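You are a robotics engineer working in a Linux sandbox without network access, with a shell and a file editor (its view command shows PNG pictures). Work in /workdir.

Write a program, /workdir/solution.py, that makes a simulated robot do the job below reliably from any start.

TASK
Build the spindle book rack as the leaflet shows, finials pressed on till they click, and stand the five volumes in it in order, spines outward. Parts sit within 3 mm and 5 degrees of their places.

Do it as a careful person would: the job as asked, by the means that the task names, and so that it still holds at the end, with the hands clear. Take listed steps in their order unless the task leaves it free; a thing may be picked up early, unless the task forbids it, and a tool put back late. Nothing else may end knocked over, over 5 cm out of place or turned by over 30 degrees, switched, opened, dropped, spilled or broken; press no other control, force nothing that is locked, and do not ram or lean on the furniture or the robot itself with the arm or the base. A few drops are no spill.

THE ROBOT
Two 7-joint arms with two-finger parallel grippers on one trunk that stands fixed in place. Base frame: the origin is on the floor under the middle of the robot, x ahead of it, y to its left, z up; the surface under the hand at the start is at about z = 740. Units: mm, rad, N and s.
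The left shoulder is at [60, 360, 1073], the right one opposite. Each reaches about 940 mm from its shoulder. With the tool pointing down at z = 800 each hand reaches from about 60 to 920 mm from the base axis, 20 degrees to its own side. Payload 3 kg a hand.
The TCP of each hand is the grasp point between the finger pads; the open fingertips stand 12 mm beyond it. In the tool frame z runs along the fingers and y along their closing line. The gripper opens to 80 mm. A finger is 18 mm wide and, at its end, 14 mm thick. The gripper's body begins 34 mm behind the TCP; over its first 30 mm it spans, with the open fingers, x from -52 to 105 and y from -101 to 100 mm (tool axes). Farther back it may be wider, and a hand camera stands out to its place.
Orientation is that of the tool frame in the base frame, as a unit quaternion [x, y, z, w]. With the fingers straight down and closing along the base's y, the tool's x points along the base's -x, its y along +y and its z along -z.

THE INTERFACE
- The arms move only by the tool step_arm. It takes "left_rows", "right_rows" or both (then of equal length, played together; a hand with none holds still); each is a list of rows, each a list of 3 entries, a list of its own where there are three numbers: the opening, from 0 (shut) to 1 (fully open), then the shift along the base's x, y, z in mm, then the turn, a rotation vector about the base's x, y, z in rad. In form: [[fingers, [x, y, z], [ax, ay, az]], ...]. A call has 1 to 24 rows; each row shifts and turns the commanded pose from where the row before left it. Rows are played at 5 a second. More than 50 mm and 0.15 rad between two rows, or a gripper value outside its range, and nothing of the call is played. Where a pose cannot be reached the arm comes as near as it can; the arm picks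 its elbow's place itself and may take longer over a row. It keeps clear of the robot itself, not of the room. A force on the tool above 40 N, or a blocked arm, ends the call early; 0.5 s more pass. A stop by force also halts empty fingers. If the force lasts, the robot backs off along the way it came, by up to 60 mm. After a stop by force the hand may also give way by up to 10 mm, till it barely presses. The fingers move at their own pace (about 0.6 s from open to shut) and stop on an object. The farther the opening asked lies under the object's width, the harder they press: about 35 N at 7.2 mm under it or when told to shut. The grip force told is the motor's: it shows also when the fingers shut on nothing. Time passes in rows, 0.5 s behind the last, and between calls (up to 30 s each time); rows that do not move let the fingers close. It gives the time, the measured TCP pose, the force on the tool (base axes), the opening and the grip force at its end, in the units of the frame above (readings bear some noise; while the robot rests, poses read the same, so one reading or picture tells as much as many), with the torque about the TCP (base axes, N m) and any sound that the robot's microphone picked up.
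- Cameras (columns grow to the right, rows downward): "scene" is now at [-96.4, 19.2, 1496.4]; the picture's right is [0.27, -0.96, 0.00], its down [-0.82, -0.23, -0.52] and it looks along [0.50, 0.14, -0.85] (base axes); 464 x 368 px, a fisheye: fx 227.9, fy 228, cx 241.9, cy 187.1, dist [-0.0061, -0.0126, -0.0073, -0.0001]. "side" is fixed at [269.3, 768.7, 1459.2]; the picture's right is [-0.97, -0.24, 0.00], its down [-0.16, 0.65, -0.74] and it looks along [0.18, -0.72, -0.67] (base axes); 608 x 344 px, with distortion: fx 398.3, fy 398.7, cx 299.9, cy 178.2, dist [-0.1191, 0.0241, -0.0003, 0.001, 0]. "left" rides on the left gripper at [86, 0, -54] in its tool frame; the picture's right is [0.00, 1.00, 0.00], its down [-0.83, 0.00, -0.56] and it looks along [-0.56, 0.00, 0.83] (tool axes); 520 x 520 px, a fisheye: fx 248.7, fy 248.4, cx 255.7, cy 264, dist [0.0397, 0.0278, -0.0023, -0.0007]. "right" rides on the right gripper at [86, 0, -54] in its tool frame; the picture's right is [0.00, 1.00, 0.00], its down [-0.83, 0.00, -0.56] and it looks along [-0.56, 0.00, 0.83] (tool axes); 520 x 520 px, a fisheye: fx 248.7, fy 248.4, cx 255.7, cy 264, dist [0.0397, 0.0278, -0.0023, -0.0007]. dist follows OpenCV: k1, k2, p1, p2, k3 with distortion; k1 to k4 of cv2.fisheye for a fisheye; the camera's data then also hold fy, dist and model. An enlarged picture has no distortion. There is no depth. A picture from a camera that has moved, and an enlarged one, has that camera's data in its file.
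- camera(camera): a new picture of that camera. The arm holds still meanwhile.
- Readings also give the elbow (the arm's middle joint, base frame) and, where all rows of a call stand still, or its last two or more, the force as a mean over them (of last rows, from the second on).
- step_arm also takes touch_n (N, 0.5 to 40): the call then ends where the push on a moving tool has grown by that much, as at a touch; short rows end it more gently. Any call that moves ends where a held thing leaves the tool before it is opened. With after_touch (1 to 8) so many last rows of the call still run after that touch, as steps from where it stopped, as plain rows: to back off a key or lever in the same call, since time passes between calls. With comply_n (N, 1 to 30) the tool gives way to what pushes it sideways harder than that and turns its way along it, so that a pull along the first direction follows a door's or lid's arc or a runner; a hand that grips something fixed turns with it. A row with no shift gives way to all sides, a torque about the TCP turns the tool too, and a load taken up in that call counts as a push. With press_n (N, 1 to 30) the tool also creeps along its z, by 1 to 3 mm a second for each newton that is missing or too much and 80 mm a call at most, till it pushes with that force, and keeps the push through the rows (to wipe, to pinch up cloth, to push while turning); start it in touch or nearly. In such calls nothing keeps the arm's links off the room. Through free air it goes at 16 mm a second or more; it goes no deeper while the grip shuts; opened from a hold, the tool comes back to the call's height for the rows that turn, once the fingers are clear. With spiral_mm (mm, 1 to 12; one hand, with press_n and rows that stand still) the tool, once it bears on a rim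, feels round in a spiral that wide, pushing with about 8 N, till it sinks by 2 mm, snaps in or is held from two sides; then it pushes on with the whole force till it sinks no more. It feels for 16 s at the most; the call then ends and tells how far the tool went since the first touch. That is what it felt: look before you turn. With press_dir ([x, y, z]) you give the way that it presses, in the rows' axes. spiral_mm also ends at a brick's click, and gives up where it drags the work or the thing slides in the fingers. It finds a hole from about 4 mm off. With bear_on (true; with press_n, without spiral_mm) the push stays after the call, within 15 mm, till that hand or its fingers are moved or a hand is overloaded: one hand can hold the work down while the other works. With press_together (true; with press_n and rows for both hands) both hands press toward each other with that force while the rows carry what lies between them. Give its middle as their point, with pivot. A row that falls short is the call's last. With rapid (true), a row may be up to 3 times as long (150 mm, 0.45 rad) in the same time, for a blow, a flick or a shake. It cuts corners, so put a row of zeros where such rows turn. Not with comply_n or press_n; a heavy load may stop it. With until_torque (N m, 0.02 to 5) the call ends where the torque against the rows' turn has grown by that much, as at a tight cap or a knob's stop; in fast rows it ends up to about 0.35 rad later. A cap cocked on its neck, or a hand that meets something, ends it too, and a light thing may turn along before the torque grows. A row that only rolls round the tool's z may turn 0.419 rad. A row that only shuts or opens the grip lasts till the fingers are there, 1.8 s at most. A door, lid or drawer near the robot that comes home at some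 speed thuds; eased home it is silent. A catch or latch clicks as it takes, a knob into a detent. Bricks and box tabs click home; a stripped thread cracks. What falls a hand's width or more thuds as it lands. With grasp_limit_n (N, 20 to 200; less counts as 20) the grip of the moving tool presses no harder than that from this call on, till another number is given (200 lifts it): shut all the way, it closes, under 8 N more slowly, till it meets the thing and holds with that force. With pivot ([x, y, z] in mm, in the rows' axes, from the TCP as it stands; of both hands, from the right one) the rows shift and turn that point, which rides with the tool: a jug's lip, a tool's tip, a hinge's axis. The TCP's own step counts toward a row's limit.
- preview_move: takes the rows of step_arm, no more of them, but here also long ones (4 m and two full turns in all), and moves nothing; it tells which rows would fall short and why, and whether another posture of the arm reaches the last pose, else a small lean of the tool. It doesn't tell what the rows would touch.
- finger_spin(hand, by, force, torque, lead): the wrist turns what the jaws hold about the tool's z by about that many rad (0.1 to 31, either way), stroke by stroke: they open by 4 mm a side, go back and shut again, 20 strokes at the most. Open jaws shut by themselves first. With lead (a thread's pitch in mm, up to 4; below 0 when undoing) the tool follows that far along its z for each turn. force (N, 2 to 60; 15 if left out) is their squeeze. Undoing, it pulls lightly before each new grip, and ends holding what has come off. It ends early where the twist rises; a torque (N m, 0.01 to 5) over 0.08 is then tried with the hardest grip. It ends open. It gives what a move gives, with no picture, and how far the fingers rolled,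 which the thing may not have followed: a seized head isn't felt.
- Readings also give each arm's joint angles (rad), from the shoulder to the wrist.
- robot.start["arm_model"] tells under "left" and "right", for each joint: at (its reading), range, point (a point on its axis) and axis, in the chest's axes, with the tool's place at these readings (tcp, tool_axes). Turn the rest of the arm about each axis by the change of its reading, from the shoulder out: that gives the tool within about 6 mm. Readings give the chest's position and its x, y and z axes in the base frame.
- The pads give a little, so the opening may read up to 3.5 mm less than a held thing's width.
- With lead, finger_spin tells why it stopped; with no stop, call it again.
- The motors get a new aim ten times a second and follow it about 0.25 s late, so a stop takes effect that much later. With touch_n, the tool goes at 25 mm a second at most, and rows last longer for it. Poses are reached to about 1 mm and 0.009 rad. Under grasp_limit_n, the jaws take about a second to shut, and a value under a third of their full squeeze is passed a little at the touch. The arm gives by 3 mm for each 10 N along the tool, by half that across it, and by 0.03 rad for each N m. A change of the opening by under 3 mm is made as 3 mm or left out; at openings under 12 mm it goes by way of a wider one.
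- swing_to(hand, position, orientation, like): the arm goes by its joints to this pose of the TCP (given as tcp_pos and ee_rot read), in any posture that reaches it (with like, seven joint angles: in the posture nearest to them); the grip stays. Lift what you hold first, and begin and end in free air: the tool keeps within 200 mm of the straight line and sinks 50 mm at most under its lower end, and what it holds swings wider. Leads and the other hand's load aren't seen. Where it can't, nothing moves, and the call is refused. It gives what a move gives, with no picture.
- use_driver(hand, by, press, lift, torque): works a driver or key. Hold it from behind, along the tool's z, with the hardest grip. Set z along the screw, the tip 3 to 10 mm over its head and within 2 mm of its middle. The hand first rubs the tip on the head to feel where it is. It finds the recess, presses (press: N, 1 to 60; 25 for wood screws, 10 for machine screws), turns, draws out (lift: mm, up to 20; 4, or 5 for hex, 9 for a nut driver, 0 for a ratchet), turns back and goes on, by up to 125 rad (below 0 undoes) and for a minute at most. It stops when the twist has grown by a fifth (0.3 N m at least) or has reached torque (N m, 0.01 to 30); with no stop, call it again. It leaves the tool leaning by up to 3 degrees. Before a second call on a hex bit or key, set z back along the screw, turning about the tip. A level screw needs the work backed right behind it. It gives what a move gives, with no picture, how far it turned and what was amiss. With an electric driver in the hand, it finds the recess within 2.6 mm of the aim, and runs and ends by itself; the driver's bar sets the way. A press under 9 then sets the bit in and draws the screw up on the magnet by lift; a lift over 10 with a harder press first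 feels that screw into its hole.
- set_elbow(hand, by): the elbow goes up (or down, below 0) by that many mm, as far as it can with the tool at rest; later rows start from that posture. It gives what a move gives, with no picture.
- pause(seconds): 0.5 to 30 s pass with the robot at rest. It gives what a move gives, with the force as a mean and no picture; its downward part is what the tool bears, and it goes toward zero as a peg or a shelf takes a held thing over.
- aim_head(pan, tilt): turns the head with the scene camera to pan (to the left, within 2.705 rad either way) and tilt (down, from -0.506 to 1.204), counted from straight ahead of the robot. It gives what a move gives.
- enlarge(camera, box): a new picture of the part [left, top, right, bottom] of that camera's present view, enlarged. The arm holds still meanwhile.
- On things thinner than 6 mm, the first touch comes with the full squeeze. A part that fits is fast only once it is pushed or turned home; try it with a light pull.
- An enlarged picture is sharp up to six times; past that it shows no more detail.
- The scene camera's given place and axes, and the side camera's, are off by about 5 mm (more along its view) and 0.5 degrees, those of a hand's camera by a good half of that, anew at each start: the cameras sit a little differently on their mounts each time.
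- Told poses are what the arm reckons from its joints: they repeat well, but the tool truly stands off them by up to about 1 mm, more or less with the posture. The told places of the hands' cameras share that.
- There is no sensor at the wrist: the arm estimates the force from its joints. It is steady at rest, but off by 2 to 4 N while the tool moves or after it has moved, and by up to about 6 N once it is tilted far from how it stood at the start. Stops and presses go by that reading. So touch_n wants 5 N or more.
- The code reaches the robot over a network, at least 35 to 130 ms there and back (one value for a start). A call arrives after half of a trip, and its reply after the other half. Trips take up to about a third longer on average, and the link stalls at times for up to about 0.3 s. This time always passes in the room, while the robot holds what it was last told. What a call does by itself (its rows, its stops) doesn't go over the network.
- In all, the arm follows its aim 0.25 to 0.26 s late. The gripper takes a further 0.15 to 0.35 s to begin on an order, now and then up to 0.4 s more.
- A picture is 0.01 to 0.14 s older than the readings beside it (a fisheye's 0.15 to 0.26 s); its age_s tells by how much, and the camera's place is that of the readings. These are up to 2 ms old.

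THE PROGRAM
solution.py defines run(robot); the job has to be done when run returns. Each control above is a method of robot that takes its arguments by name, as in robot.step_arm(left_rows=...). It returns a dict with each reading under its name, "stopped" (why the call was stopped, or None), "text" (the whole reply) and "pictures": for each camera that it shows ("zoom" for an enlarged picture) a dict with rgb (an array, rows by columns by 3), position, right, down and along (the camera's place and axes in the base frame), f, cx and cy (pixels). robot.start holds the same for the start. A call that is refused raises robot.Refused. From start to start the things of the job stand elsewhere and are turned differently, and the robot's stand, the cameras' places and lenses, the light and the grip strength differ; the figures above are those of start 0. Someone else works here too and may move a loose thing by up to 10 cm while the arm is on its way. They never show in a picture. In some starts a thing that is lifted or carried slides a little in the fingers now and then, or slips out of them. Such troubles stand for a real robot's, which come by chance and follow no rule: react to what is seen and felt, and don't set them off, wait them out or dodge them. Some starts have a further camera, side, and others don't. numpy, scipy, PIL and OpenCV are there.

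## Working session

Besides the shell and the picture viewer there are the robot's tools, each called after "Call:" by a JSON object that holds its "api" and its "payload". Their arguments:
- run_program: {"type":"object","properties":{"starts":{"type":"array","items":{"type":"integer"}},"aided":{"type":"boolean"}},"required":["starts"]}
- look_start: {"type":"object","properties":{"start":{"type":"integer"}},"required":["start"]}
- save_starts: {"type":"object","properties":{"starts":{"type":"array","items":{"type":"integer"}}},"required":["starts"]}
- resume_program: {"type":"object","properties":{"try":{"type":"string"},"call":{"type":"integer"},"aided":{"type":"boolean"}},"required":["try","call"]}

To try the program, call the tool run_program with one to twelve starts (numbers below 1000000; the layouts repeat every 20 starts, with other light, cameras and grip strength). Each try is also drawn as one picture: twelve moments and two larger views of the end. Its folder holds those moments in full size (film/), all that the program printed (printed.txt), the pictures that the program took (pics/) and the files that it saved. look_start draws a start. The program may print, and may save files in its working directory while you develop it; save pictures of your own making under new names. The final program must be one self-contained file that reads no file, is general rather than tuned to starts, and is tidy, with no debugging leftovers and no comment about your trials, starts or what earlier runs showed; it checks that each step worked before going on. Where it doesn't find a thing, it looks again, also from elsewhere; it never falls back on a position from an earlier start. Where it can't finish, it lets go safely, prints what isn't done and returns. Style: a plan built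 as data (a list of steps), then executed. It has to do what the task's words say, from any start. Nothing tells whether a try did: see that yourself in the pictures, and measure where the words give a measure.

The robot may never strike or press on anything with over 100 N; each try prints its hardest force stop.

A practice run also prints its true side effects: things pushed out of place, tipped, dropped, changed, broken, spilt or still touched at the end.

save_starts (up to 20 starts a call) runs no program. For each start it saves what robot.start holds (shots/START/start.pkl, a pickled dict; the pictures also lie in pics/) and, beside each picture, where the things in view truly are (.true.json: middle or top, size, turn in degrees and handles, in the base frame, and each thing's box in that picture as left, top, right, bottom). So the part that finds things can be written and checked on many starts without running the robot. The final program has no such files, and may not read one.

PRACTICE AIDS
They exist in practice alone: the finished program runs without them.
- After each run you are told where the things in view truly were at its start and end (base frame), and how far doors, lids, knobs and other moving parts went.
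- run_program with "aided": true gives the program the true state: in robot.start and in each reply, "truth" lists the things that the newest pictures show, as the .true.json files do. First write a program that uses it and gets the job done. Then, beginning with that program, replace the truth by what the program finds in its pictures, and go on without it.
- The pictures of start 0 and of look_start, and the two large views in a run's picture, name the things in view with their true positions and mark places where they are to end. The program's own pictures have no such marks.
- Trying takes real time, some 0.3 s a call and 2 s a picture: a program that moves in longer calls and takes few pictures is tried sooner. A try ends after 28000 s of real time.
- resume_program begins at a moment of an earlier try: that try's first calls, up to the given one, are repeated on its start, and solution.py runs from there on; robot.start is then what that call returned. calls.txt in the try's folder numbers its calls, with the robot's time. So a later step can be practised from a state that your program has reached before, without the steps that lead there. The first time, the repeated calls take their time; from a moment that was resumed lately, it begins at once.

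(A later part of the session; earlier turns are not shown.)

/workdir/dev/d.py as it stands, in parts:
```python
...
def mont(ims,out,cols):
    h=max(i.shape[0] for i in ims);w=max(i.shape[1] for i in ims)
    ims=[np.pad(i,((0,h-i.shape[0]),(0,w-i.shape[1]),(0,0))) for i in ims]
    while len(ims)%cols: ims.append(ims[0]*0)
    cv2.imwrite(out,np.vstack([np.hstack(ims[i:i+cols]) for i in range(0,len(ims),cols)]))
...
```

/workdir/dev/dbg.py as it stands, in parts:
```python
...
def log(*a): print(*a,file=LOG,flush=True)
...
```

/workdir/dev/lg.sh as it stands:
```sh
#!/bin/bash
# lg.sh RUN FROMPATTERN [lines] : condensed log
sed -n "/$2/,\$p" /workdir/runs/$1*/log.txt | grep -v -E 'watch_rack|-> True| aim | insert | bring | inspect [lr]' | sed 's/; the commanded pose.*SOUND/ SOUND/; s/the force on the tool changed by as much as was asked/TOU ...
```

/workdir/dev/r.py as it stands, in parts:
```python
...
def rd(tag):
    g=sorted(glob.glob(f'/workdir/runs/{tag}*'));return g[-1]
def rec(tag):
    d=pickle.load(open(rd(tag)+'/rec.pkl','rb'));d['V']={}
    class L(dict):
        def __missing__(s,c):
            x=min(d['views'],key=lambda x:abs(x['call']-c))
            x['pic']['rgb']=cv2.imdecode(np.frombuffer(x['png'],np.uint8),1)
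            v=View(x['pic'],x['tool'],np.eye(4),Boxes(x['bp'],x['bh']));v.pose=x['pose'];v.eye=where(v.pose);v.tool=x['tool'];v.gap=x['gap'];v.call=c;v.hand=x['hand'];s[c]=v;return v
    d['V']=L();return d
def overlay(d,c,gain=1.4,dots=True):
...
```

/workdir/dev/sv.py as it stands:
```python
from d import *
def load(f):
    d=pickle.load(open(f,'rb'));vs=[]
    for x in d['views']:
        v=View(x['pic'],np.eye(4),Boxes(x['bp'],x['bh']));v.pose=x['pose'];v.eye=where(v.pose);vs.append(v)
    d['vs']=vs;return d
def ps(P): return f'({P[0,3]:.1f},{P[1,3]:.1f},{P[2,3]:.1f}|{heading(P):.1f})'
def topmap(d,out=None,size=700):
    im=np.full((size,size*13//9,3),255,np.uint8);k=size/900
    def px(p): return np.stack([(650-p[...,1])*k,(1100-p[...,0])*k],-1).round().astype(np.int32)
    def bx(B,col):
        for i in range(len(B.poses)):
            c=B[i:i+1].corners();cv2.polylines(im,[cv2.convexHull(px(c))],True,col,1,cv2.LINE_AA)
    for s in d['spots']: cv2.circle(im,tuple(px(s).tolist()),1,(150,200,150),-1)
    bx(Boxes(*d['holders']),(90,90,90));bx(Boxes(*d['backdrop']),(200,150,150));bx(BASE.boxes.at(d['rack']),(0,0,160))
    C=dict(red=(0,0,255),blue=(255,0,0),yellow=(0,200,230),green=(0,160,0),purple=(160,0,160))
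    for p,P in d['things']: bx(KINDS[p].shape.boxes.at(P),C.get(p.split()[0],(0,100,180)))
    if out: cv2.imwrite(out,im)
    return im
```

```bash
cd /workdir/dev; ./lg.sh 044_start203 'install front right finial' 22 170; ./lg.sh 044_start216 'install back left finial' 300 150 | grep -v -E "load|re_rack|ure_pin|resting|lift_elbow|swing_back"| head -50; python3 r.py 044_start203 map0 map-1 612 044_start216 map0 map-1
```

```text
#605 install front right finial
 #605 detour finial(755.0,-322.5,749.0|135.2) front right finial
  -> (Way[right c6.9 [737.0, -308.0, 756.0] yaw-10 lean[-0.0, -25.0] rel0.0],Way[right c7.5 [352.0, 131.0, 756.0] yaw125 lean[-0.0, -25.0] rel0.0])  
 #605 relocate finial(755.0,-322.5,749.0|135.2) Way[right c6.9 [737.0, -308.0, 756.0] yaw-10 lean[-0.0, -25.0] rel0.0] Way[right c7.5 [352.0, 131.0, 756.0] yaw125 lean[-0
  #605 grasp finial(755.0,-322.5,749.0|135.2) Way[right c6.9 [737.0, -308.0, 756.0] yaw-10 lean[-0.0, -25.0] rel0.0]
   #607 lift_elbow right (491.8,173.2,892.8|-152.7) q [1.5, 0.7, -0.8] -> [1.2, 0.6, -0.4] plan [0.9, 0.5, -0.0] 0.5
   resting @612 s0.68 d[1.3, 4.5, 25.6] r[163.3, -0.0, -8.6]
   resting @612 s0.68 d[1.3, 1.2, 25.4] r[174.6, 0.0, -9.1]
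   resting @612 s0.42 d[1.2, -9.8, 23.4] r[-144.3, 0.0, 7.6]
   _finial @612 s0.68 d[1.3, 4.5, 25.6] r[163.3, -0.0, -8.6]
   !! the finial lies otherwise than it did
  !! the finial lies otherwise than it did
 !! the finial lies otherwise than it did
#612 recover
#612 install front right finial
 #612 detour finial(733.7,-307.6,749.0|-28.4) front right finial
  -> (NOWAY,NOWAY)  
 !! the finial cannot be got at
#612 recover
#612 install front right finial
 #612 detour finial(733.7,-307.6,749.0|-28.4) front right finial
  -> (NOWAY,NOWAY)  
#524 install back left finial
 #524 grasp finial(474.2,86.3,749.0|-118.5) Way[left c6.3 [465.0, 69.0, 756.0] yaw-118 lean[-0.0, 54.0] rel0.0]
  _finial @535 s0.79 d[0.0, -0.5, 0.1] r[-3.6, -0.0, 0.2]
  -> None gap17.7 
   #541 step_arm {} STOP stopped in row 4 (left hand): the held thing left the tool SOUND None 
  !! the left hand was stopped on its way
 !! the left hand was stopped on its way
#541 recover
 #542 look_round
#594 install back left finial
 #594 detour finial(559.9,-312.6,749.0|-88.4) back left finial
  -> (Way[right c2.0 [560.0, -333.0, 754.0] yaw-88 lean[-0.0, -0.0] rel0.0],Way[right c1.5 [500.0, -95.0, 754.0] yaw90 lean[0.0, -0.0] rel0.0])  
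 #594 relocate finial(559.9,-312.6,749.0|-88.4) Way[right c2.0 [560.0, -333.0, 754.0] yaw-88 lean[-0.0, -0.0] rel0.0] Way[right c1.5 [500.0, -95.0, 75
  #594 grasp finial(559.9,-312.6,749.0|-88.4) Way[right c2.0 [560.0, -333.0, 754.0] yaw-88 lean[-0.0, -0.0] rel0.0]
   _finial @603 s0.73 d[0.0, 0.8, 0.3] r[3.1, 0.0, -0.2]
   !! the finial lies otherwise than it did
  !! the finial lies otherwise than it did
 !! the finial lies otherwise than it did
#603 recover
 #603 look_round
#658 install back left finial
 #658 grasp finial(560.7,-333.6,749.0|88.4) Way[right c6.0 [561.0, -314.0, 756.0] yaw88 lean[0.0, 48.0] rel0.0]
  _finial @669 s0.82 d[-0.1, -0.4, -1.4] r[-0.3, 0.0, 0.0]
  -> None gap18.0 
  -> Way[right c4.3 [742.0, 67.0, 866.0] yaw31 lean[0.0, -39.0] rel0]  
 #692 push_on right Way[right c4.3 [742.0, 67.0, 866.0] yaw31 lean[0.0, -39.0] rel0]
   #695 step_arm {'touch_n': 28} STOP None SOUND snap heard: snap
   #697 OFF right d[9.3, -0.7, 8.8] r[-0.0, 1.2, 0.1] q [0.41, 0.84, 0.13, 1.54, -0.55, 0.11, 0.45] plan [0.57, 0.8, -0.03, 1.59, -0.08, 0.06, 0.1] ti
  inspect @699 s0.84 d[-0.4, 0.7, -0.1] r[-0.0, -0.0, 0.0]
  -> (-0.4,0.7,-0.1|0.0)  
#699 install back right finial
 #699 detour finial(557.3,-414.2,749.0|-148.3) back right finial
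  -> (Way[right c1.3 [540.0, -425.0, 754.0] yaw32 lean[0.0, -0.0] rel0.0],Way[right c1.4 [497.0, -15.0, 754.0] yaw60 lean[-0.0, -0.0] rel0.0])  
 #699 relocate finial(557.3,-414.2,749.0|-148.3) Way[right c1.3 [540.0, -425.0, 754.0] yaw32 lean[0.0, -0.0] rel0.0] Way[right c1.4 [497.0, -15.0, 754
  #699 grasp finial(557.3,-414.2,749.0|-148.3) Way[right c1.3 [540.0, -425.0, 754.0] yaw32 lean[0.0, -0.0] rel0.0]
   _finial @705 s0.67 d[-0.1, 0.0, -1.0] r[-2.8, 0.0, 0.1]
   -> None gap18.0 
  #709 set_down Way[right c1.4 [497.0, -15.0, 754.0] yaw60 lean[-0.0, -0.0] rel0.0]
   #711 step_arm {} STOP stopped in row 15 (right hand): the held thing left the tool SOUND thud heard: thud
stopped in row 15 (right han
   !! the right hand was stopped on its way
  !! the right hand was stopped on its way
 !! the right hand was stopped on its way
#711 recover
 #712 look_round
#767 install back right finial
 #767 detour finial(887.6,-309.7,749.0|-143.0) back right finial
  -> (Way[right c7.3 [871.0, -322.0, 756.0] yaw30 lean[-0.0, -25.0] rel0.0],Way[right c4.6 [500.0, 44.0, 756.0] yaw83 lean[-0.0, -25.0] rel0.0])  
 #767 relocate finial(887.6,-309.7,749.0|-143.0) Way[right c7.3 [871.0, -322.0, 756.0] yaw30 lean[-0.0, -25.0] rel0.0] Way[right c4.6 [500.0, 44.0, 75
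  #767 grasp finial(887.6,-309.7,749.0|-143.0) Way[right c7.3 [871.0, -322.0, 756.0] yaw30 lean[-0.0, -25.0] rel0.0]
```

View /workdir/tmp/o.png

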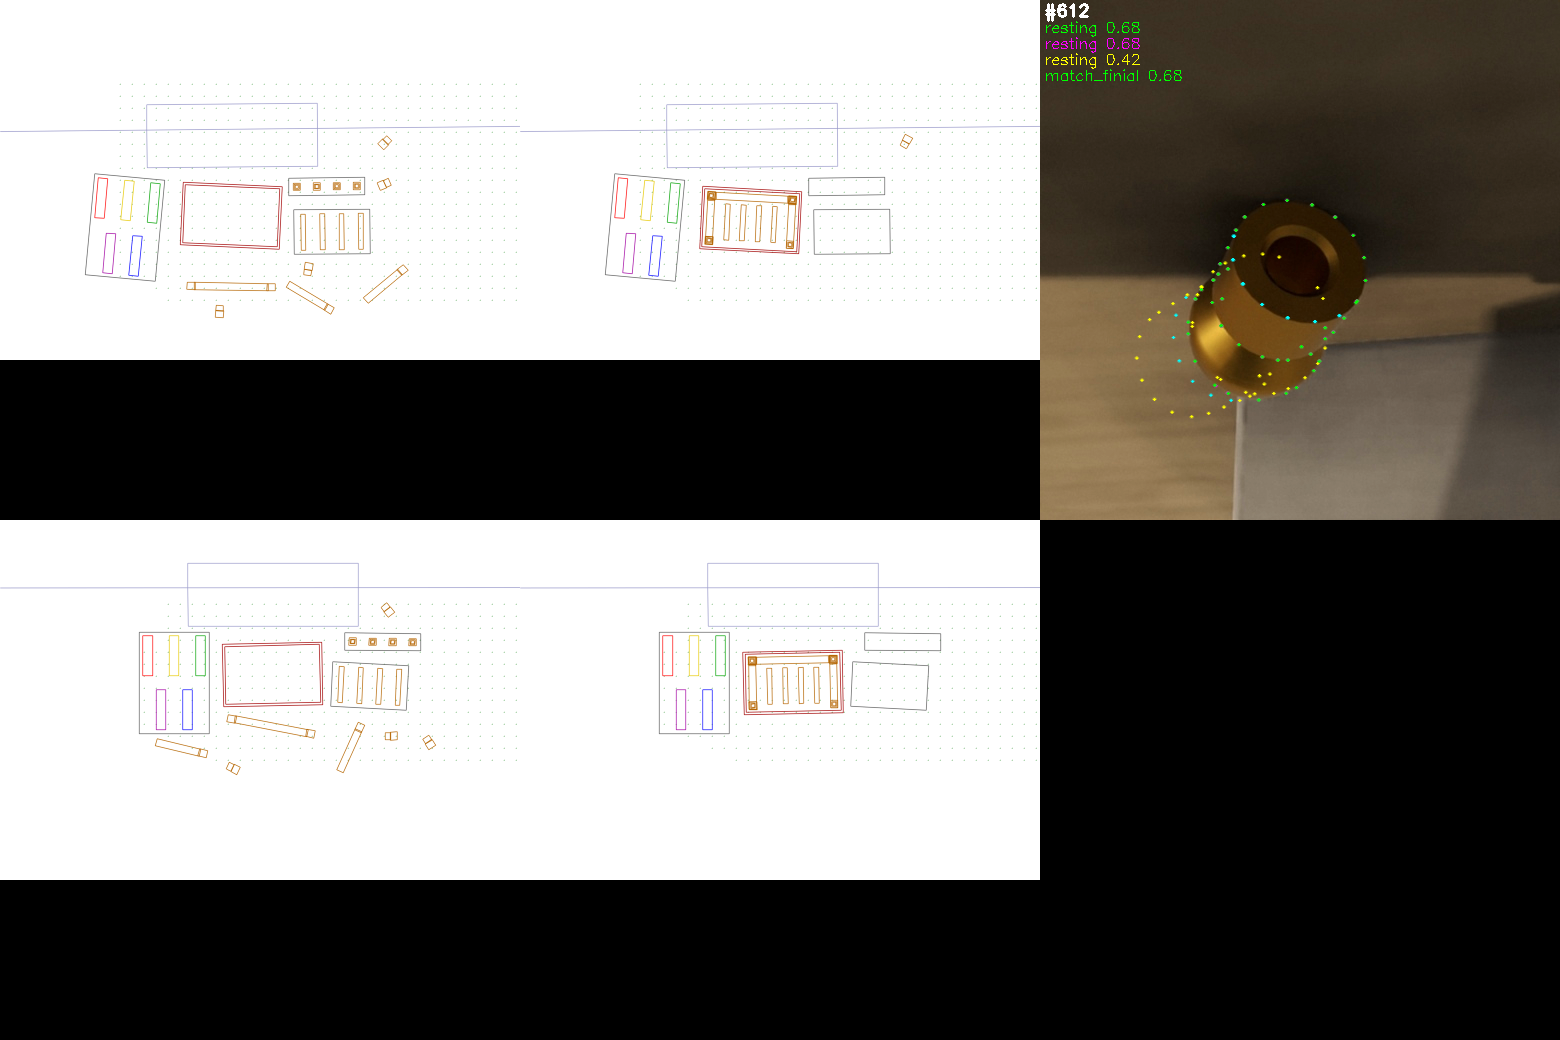

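```bash
cd /workdir/dev; python3 - <<'E'
from r import *
d=rec('044_start216');cs=[v['call'] for v in d['views'] if 1236<v['call']<1294];print(cs)
mont([overlay(d,c,dots=False) for c in (cs[0],cs[2],cs[3],cs[4],cs[5],cs[7])],'/workdir/tmp/o.png',3)
E
./lg.sh 044_start216 '#767 install' 300 150 | grep -v -E "load|re_rack|ure_pin|resting|lift_elbow|swing_back"| head -40
```

```text
[1245, 1250, 1258, 1262, 1266, 1270, 1280, 1285, 1289, 1293]
#767 install back right finial
 #767 detour finial(887.6,-309.7,749.0|-143.0) back right finial
  -> (Way[right c7.3 [871.0, -322.0, 756.0] yaw30 lean[-0.0, -25.0] rel0.0],Way[right c4.6 [500.0, 44.0, 756.0] yaw83 lean[-0.0, -25.0] rel0.0])  
 #767 relocate finial(887.6,-309.7,749.0|-143.0) Way[right c7.3 [871.0, -322.0, 756.0] yaw30 lean[-0.0, -25.0] rel0.0] Way[right c4.6 [500.0, 44.0, 75
  #767 grasp finial(887.6,-309.7,749.0|-143.0) Way[right c7.3 [871.0, -322.0, 756.0] yaw30 lean[-0.0, -25.0] rel0.0]
   _finial @778 s0.62 d[-0.4, -0.9, -7.2] r[-3.3, -0.0, 0.2]
   -> None gap17.7 
  #782 set_down Way[right c4.6 [500.0, 44.0, 756.0] yaw83 lean[-0.0, -25.0] rel0.0]
   #786 step_arm {'touch_n': 6} STOP stopped in row 8 (right hand): TOUCH SOUND None 
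   _finial @790 s0.72 d[-0.1, 1.5, -1.1] r[5.9, 0.0, -0.3]
 #790 grasp finial(501.5,65.7,749.0|-96.0) Way[left c5.8 [499.0, 46.0, 756.0] yaw-96 lean[0.0, 48.0] rel0.0]
  _finial @801 s0.78 d[-0.0, 0.9, -0.3] r[1.0, 0.0, -0.1]
  -> None gap17.7 
   #805 step_arm {} STOP stopped in row 5 (left hand): the held thing left the tool SOUND None 
 !! the finial did not come along
#805 recover
 #806 look_round
#867 install back right finial
 #867 grasp finial(500.3,51.7,749.0|-82.4) Way[left c5.8 [503.0, 32.0, 756.0] yaw-82 lean[0.0, 48.0] rel0.0]
  _finial @873 s0.81 d[0.0, -0.2, 0.6] r[-0.5, 0.0, 0.0]
  -> None gap17.7 
  -> Way[left c4.6 [747.0, -127.0, 865.0] yaw-29 lean[0.0, -39.0] rel0]  
 #898 push_on left Way[left c4.6 [747.0, -127.0, 865.0] yaw-29 lean[0.0, -39.0] rel0]
   #901 step_arm {'touch_n': 28} STOP None SOUND snap heard: snap
   #903 OFF left d[8.8, 0.7, 8.7] r[-0.2, 1.1, 0.2] q [0.69, 0.94, -0.11, 1.36, -0.14, 0.17, 0.3] plan [0.64, 0.92, -0.05, 1.37, -0.29, 0.17, 0.41] ti
  inspect @905 s0.88 d[0.4, 0.3, -0.1] r[-0.0, -0.0, 0.0]
  -> (0.4,0.3,-0.1|0.0)  
#905 install front left finial
 #905 detour finial(566.4,-124.5,749.0|56.4) front left finial
  -> (Way[right c4.8 [580.0, -106.0, 754.0] yaw28 lean[-0.0, 0.0] rel0.0],Way[right c4.1 [501.0, -92.0, 754.0] yaw62 lean[-0.0, -0.0] rel0.0])  
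 #905 relocate finial(566.4,-124.5,749.0|56.4) Way[right c4.8 [580.0, -106.0, 754.0] yaw28 lean[-0.0, 0.0] rel0.0] Way[right c4.1 [501.0, -92.0, 754.0
  #905 grasp finial(566.4,-124.5,749.0|56.4) Way[right c4.8 [580.0, -106.0, 754.0] yaw28 lean[-0.0, 0.0] rel0.0]
   _finial @916 s0.72 d[0.0, 0.5, 0.9] r[0.3, 0.0, -0.0]
   -> None gap17.7 
  #920 set_down Way[right c4.1 [501.0, -92.0, 754.0] yaw62 lean[-0.0, -0.0] rel0.0]
   _finial @928 s0.73 d[0.0, 8.1, 0.0] r[17.4, 0.0, -0.9]
 #928 grasp finial(491.9,-114.6,749.0|72.6) Way[right c6.4 [498.0, -95.0, 756.0] yaw73 lean[-0.0, 48.0] rel0.0]
  _finial @934 s0.76 d[-0.0, 0.4, -0.9] r[0.5, 0.0, -0.0]
  -> None gap17.7 
  -> Way[right c4.1 [633.0, 64.0, 865.0] yaw46 lean[0.0, -39.0] rel0]  
```

View /workdir/tmp/o.png

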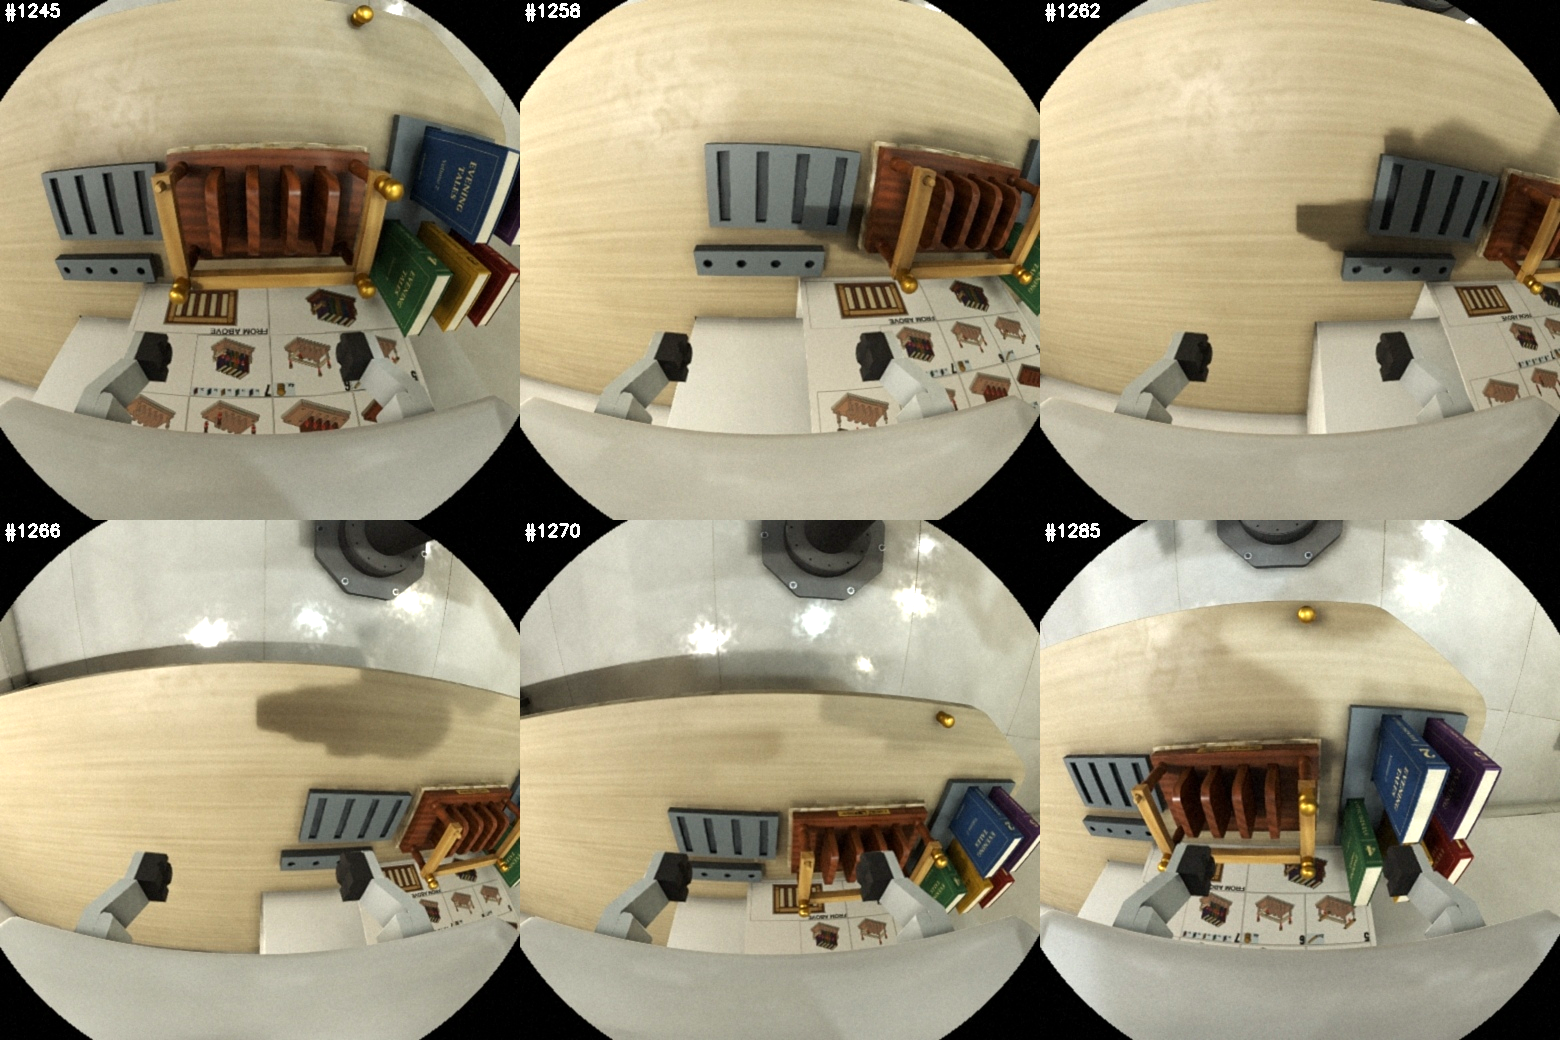

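```bash
cd /workdir/dev; grep -H -B2 LANDED ../runs/043_start1{19,14,03,05,00}/log.txt | grep -E "LOOK" | sed 's/.*start//'; python3 - <<'E'
from r import *
import re
ims=[]
d=rec('044_start200');cs=[v['call'] for v in d['views'] if 604<v['call']<662];ims.append(overlay(d,cs[0],dots=False))
for tag,k in(('043_start119',0),('043_start114',3),('043_start103',3),('043_start105',3),('043_start100',3)):
    d=rec(tag);L=[eval(l[5:]) for l in open(rd(tag)+'/log.txt') if l.startswith('LOOK')]
    ims.append(overlay(d,L[k][2 if tag[-3:] in('119','103') else 0],dots=False))
mont([cv2.resize(i[60:360,60:460],(520,390)) for i in ims],'/workdir/tmp/o.png',3)
E
```

```text
119/log.txt-LOOK [150, 154, 158]
119/log.txt-LOOK [313, 317, 325]
119/log.txt-LOOK [473, 477, 481]
114/log.txt-LOOK [209, 213, 217]
114/log.txt-LOOK [295, 299, 303]
114/log.txt-LOOK [325, 329, 333]
114/log.txt-LOOK [358, 362, 366]
103/log.txt-LOOK [265, 269, 273]
103/log.txt-LOOK [295, 299, 303]
103/log.txt-LOOK [328, 332, 336]
103/log.txt-LOOK [387, 395, 399]
105/log.txt-LOOK [145, 149, 157]
105/log.txt-LOOK [351, 355, 359]
100/log.txt-LOOK [298, 302, 306]
100/log.txt-LOOK [401, 405, 409]
```

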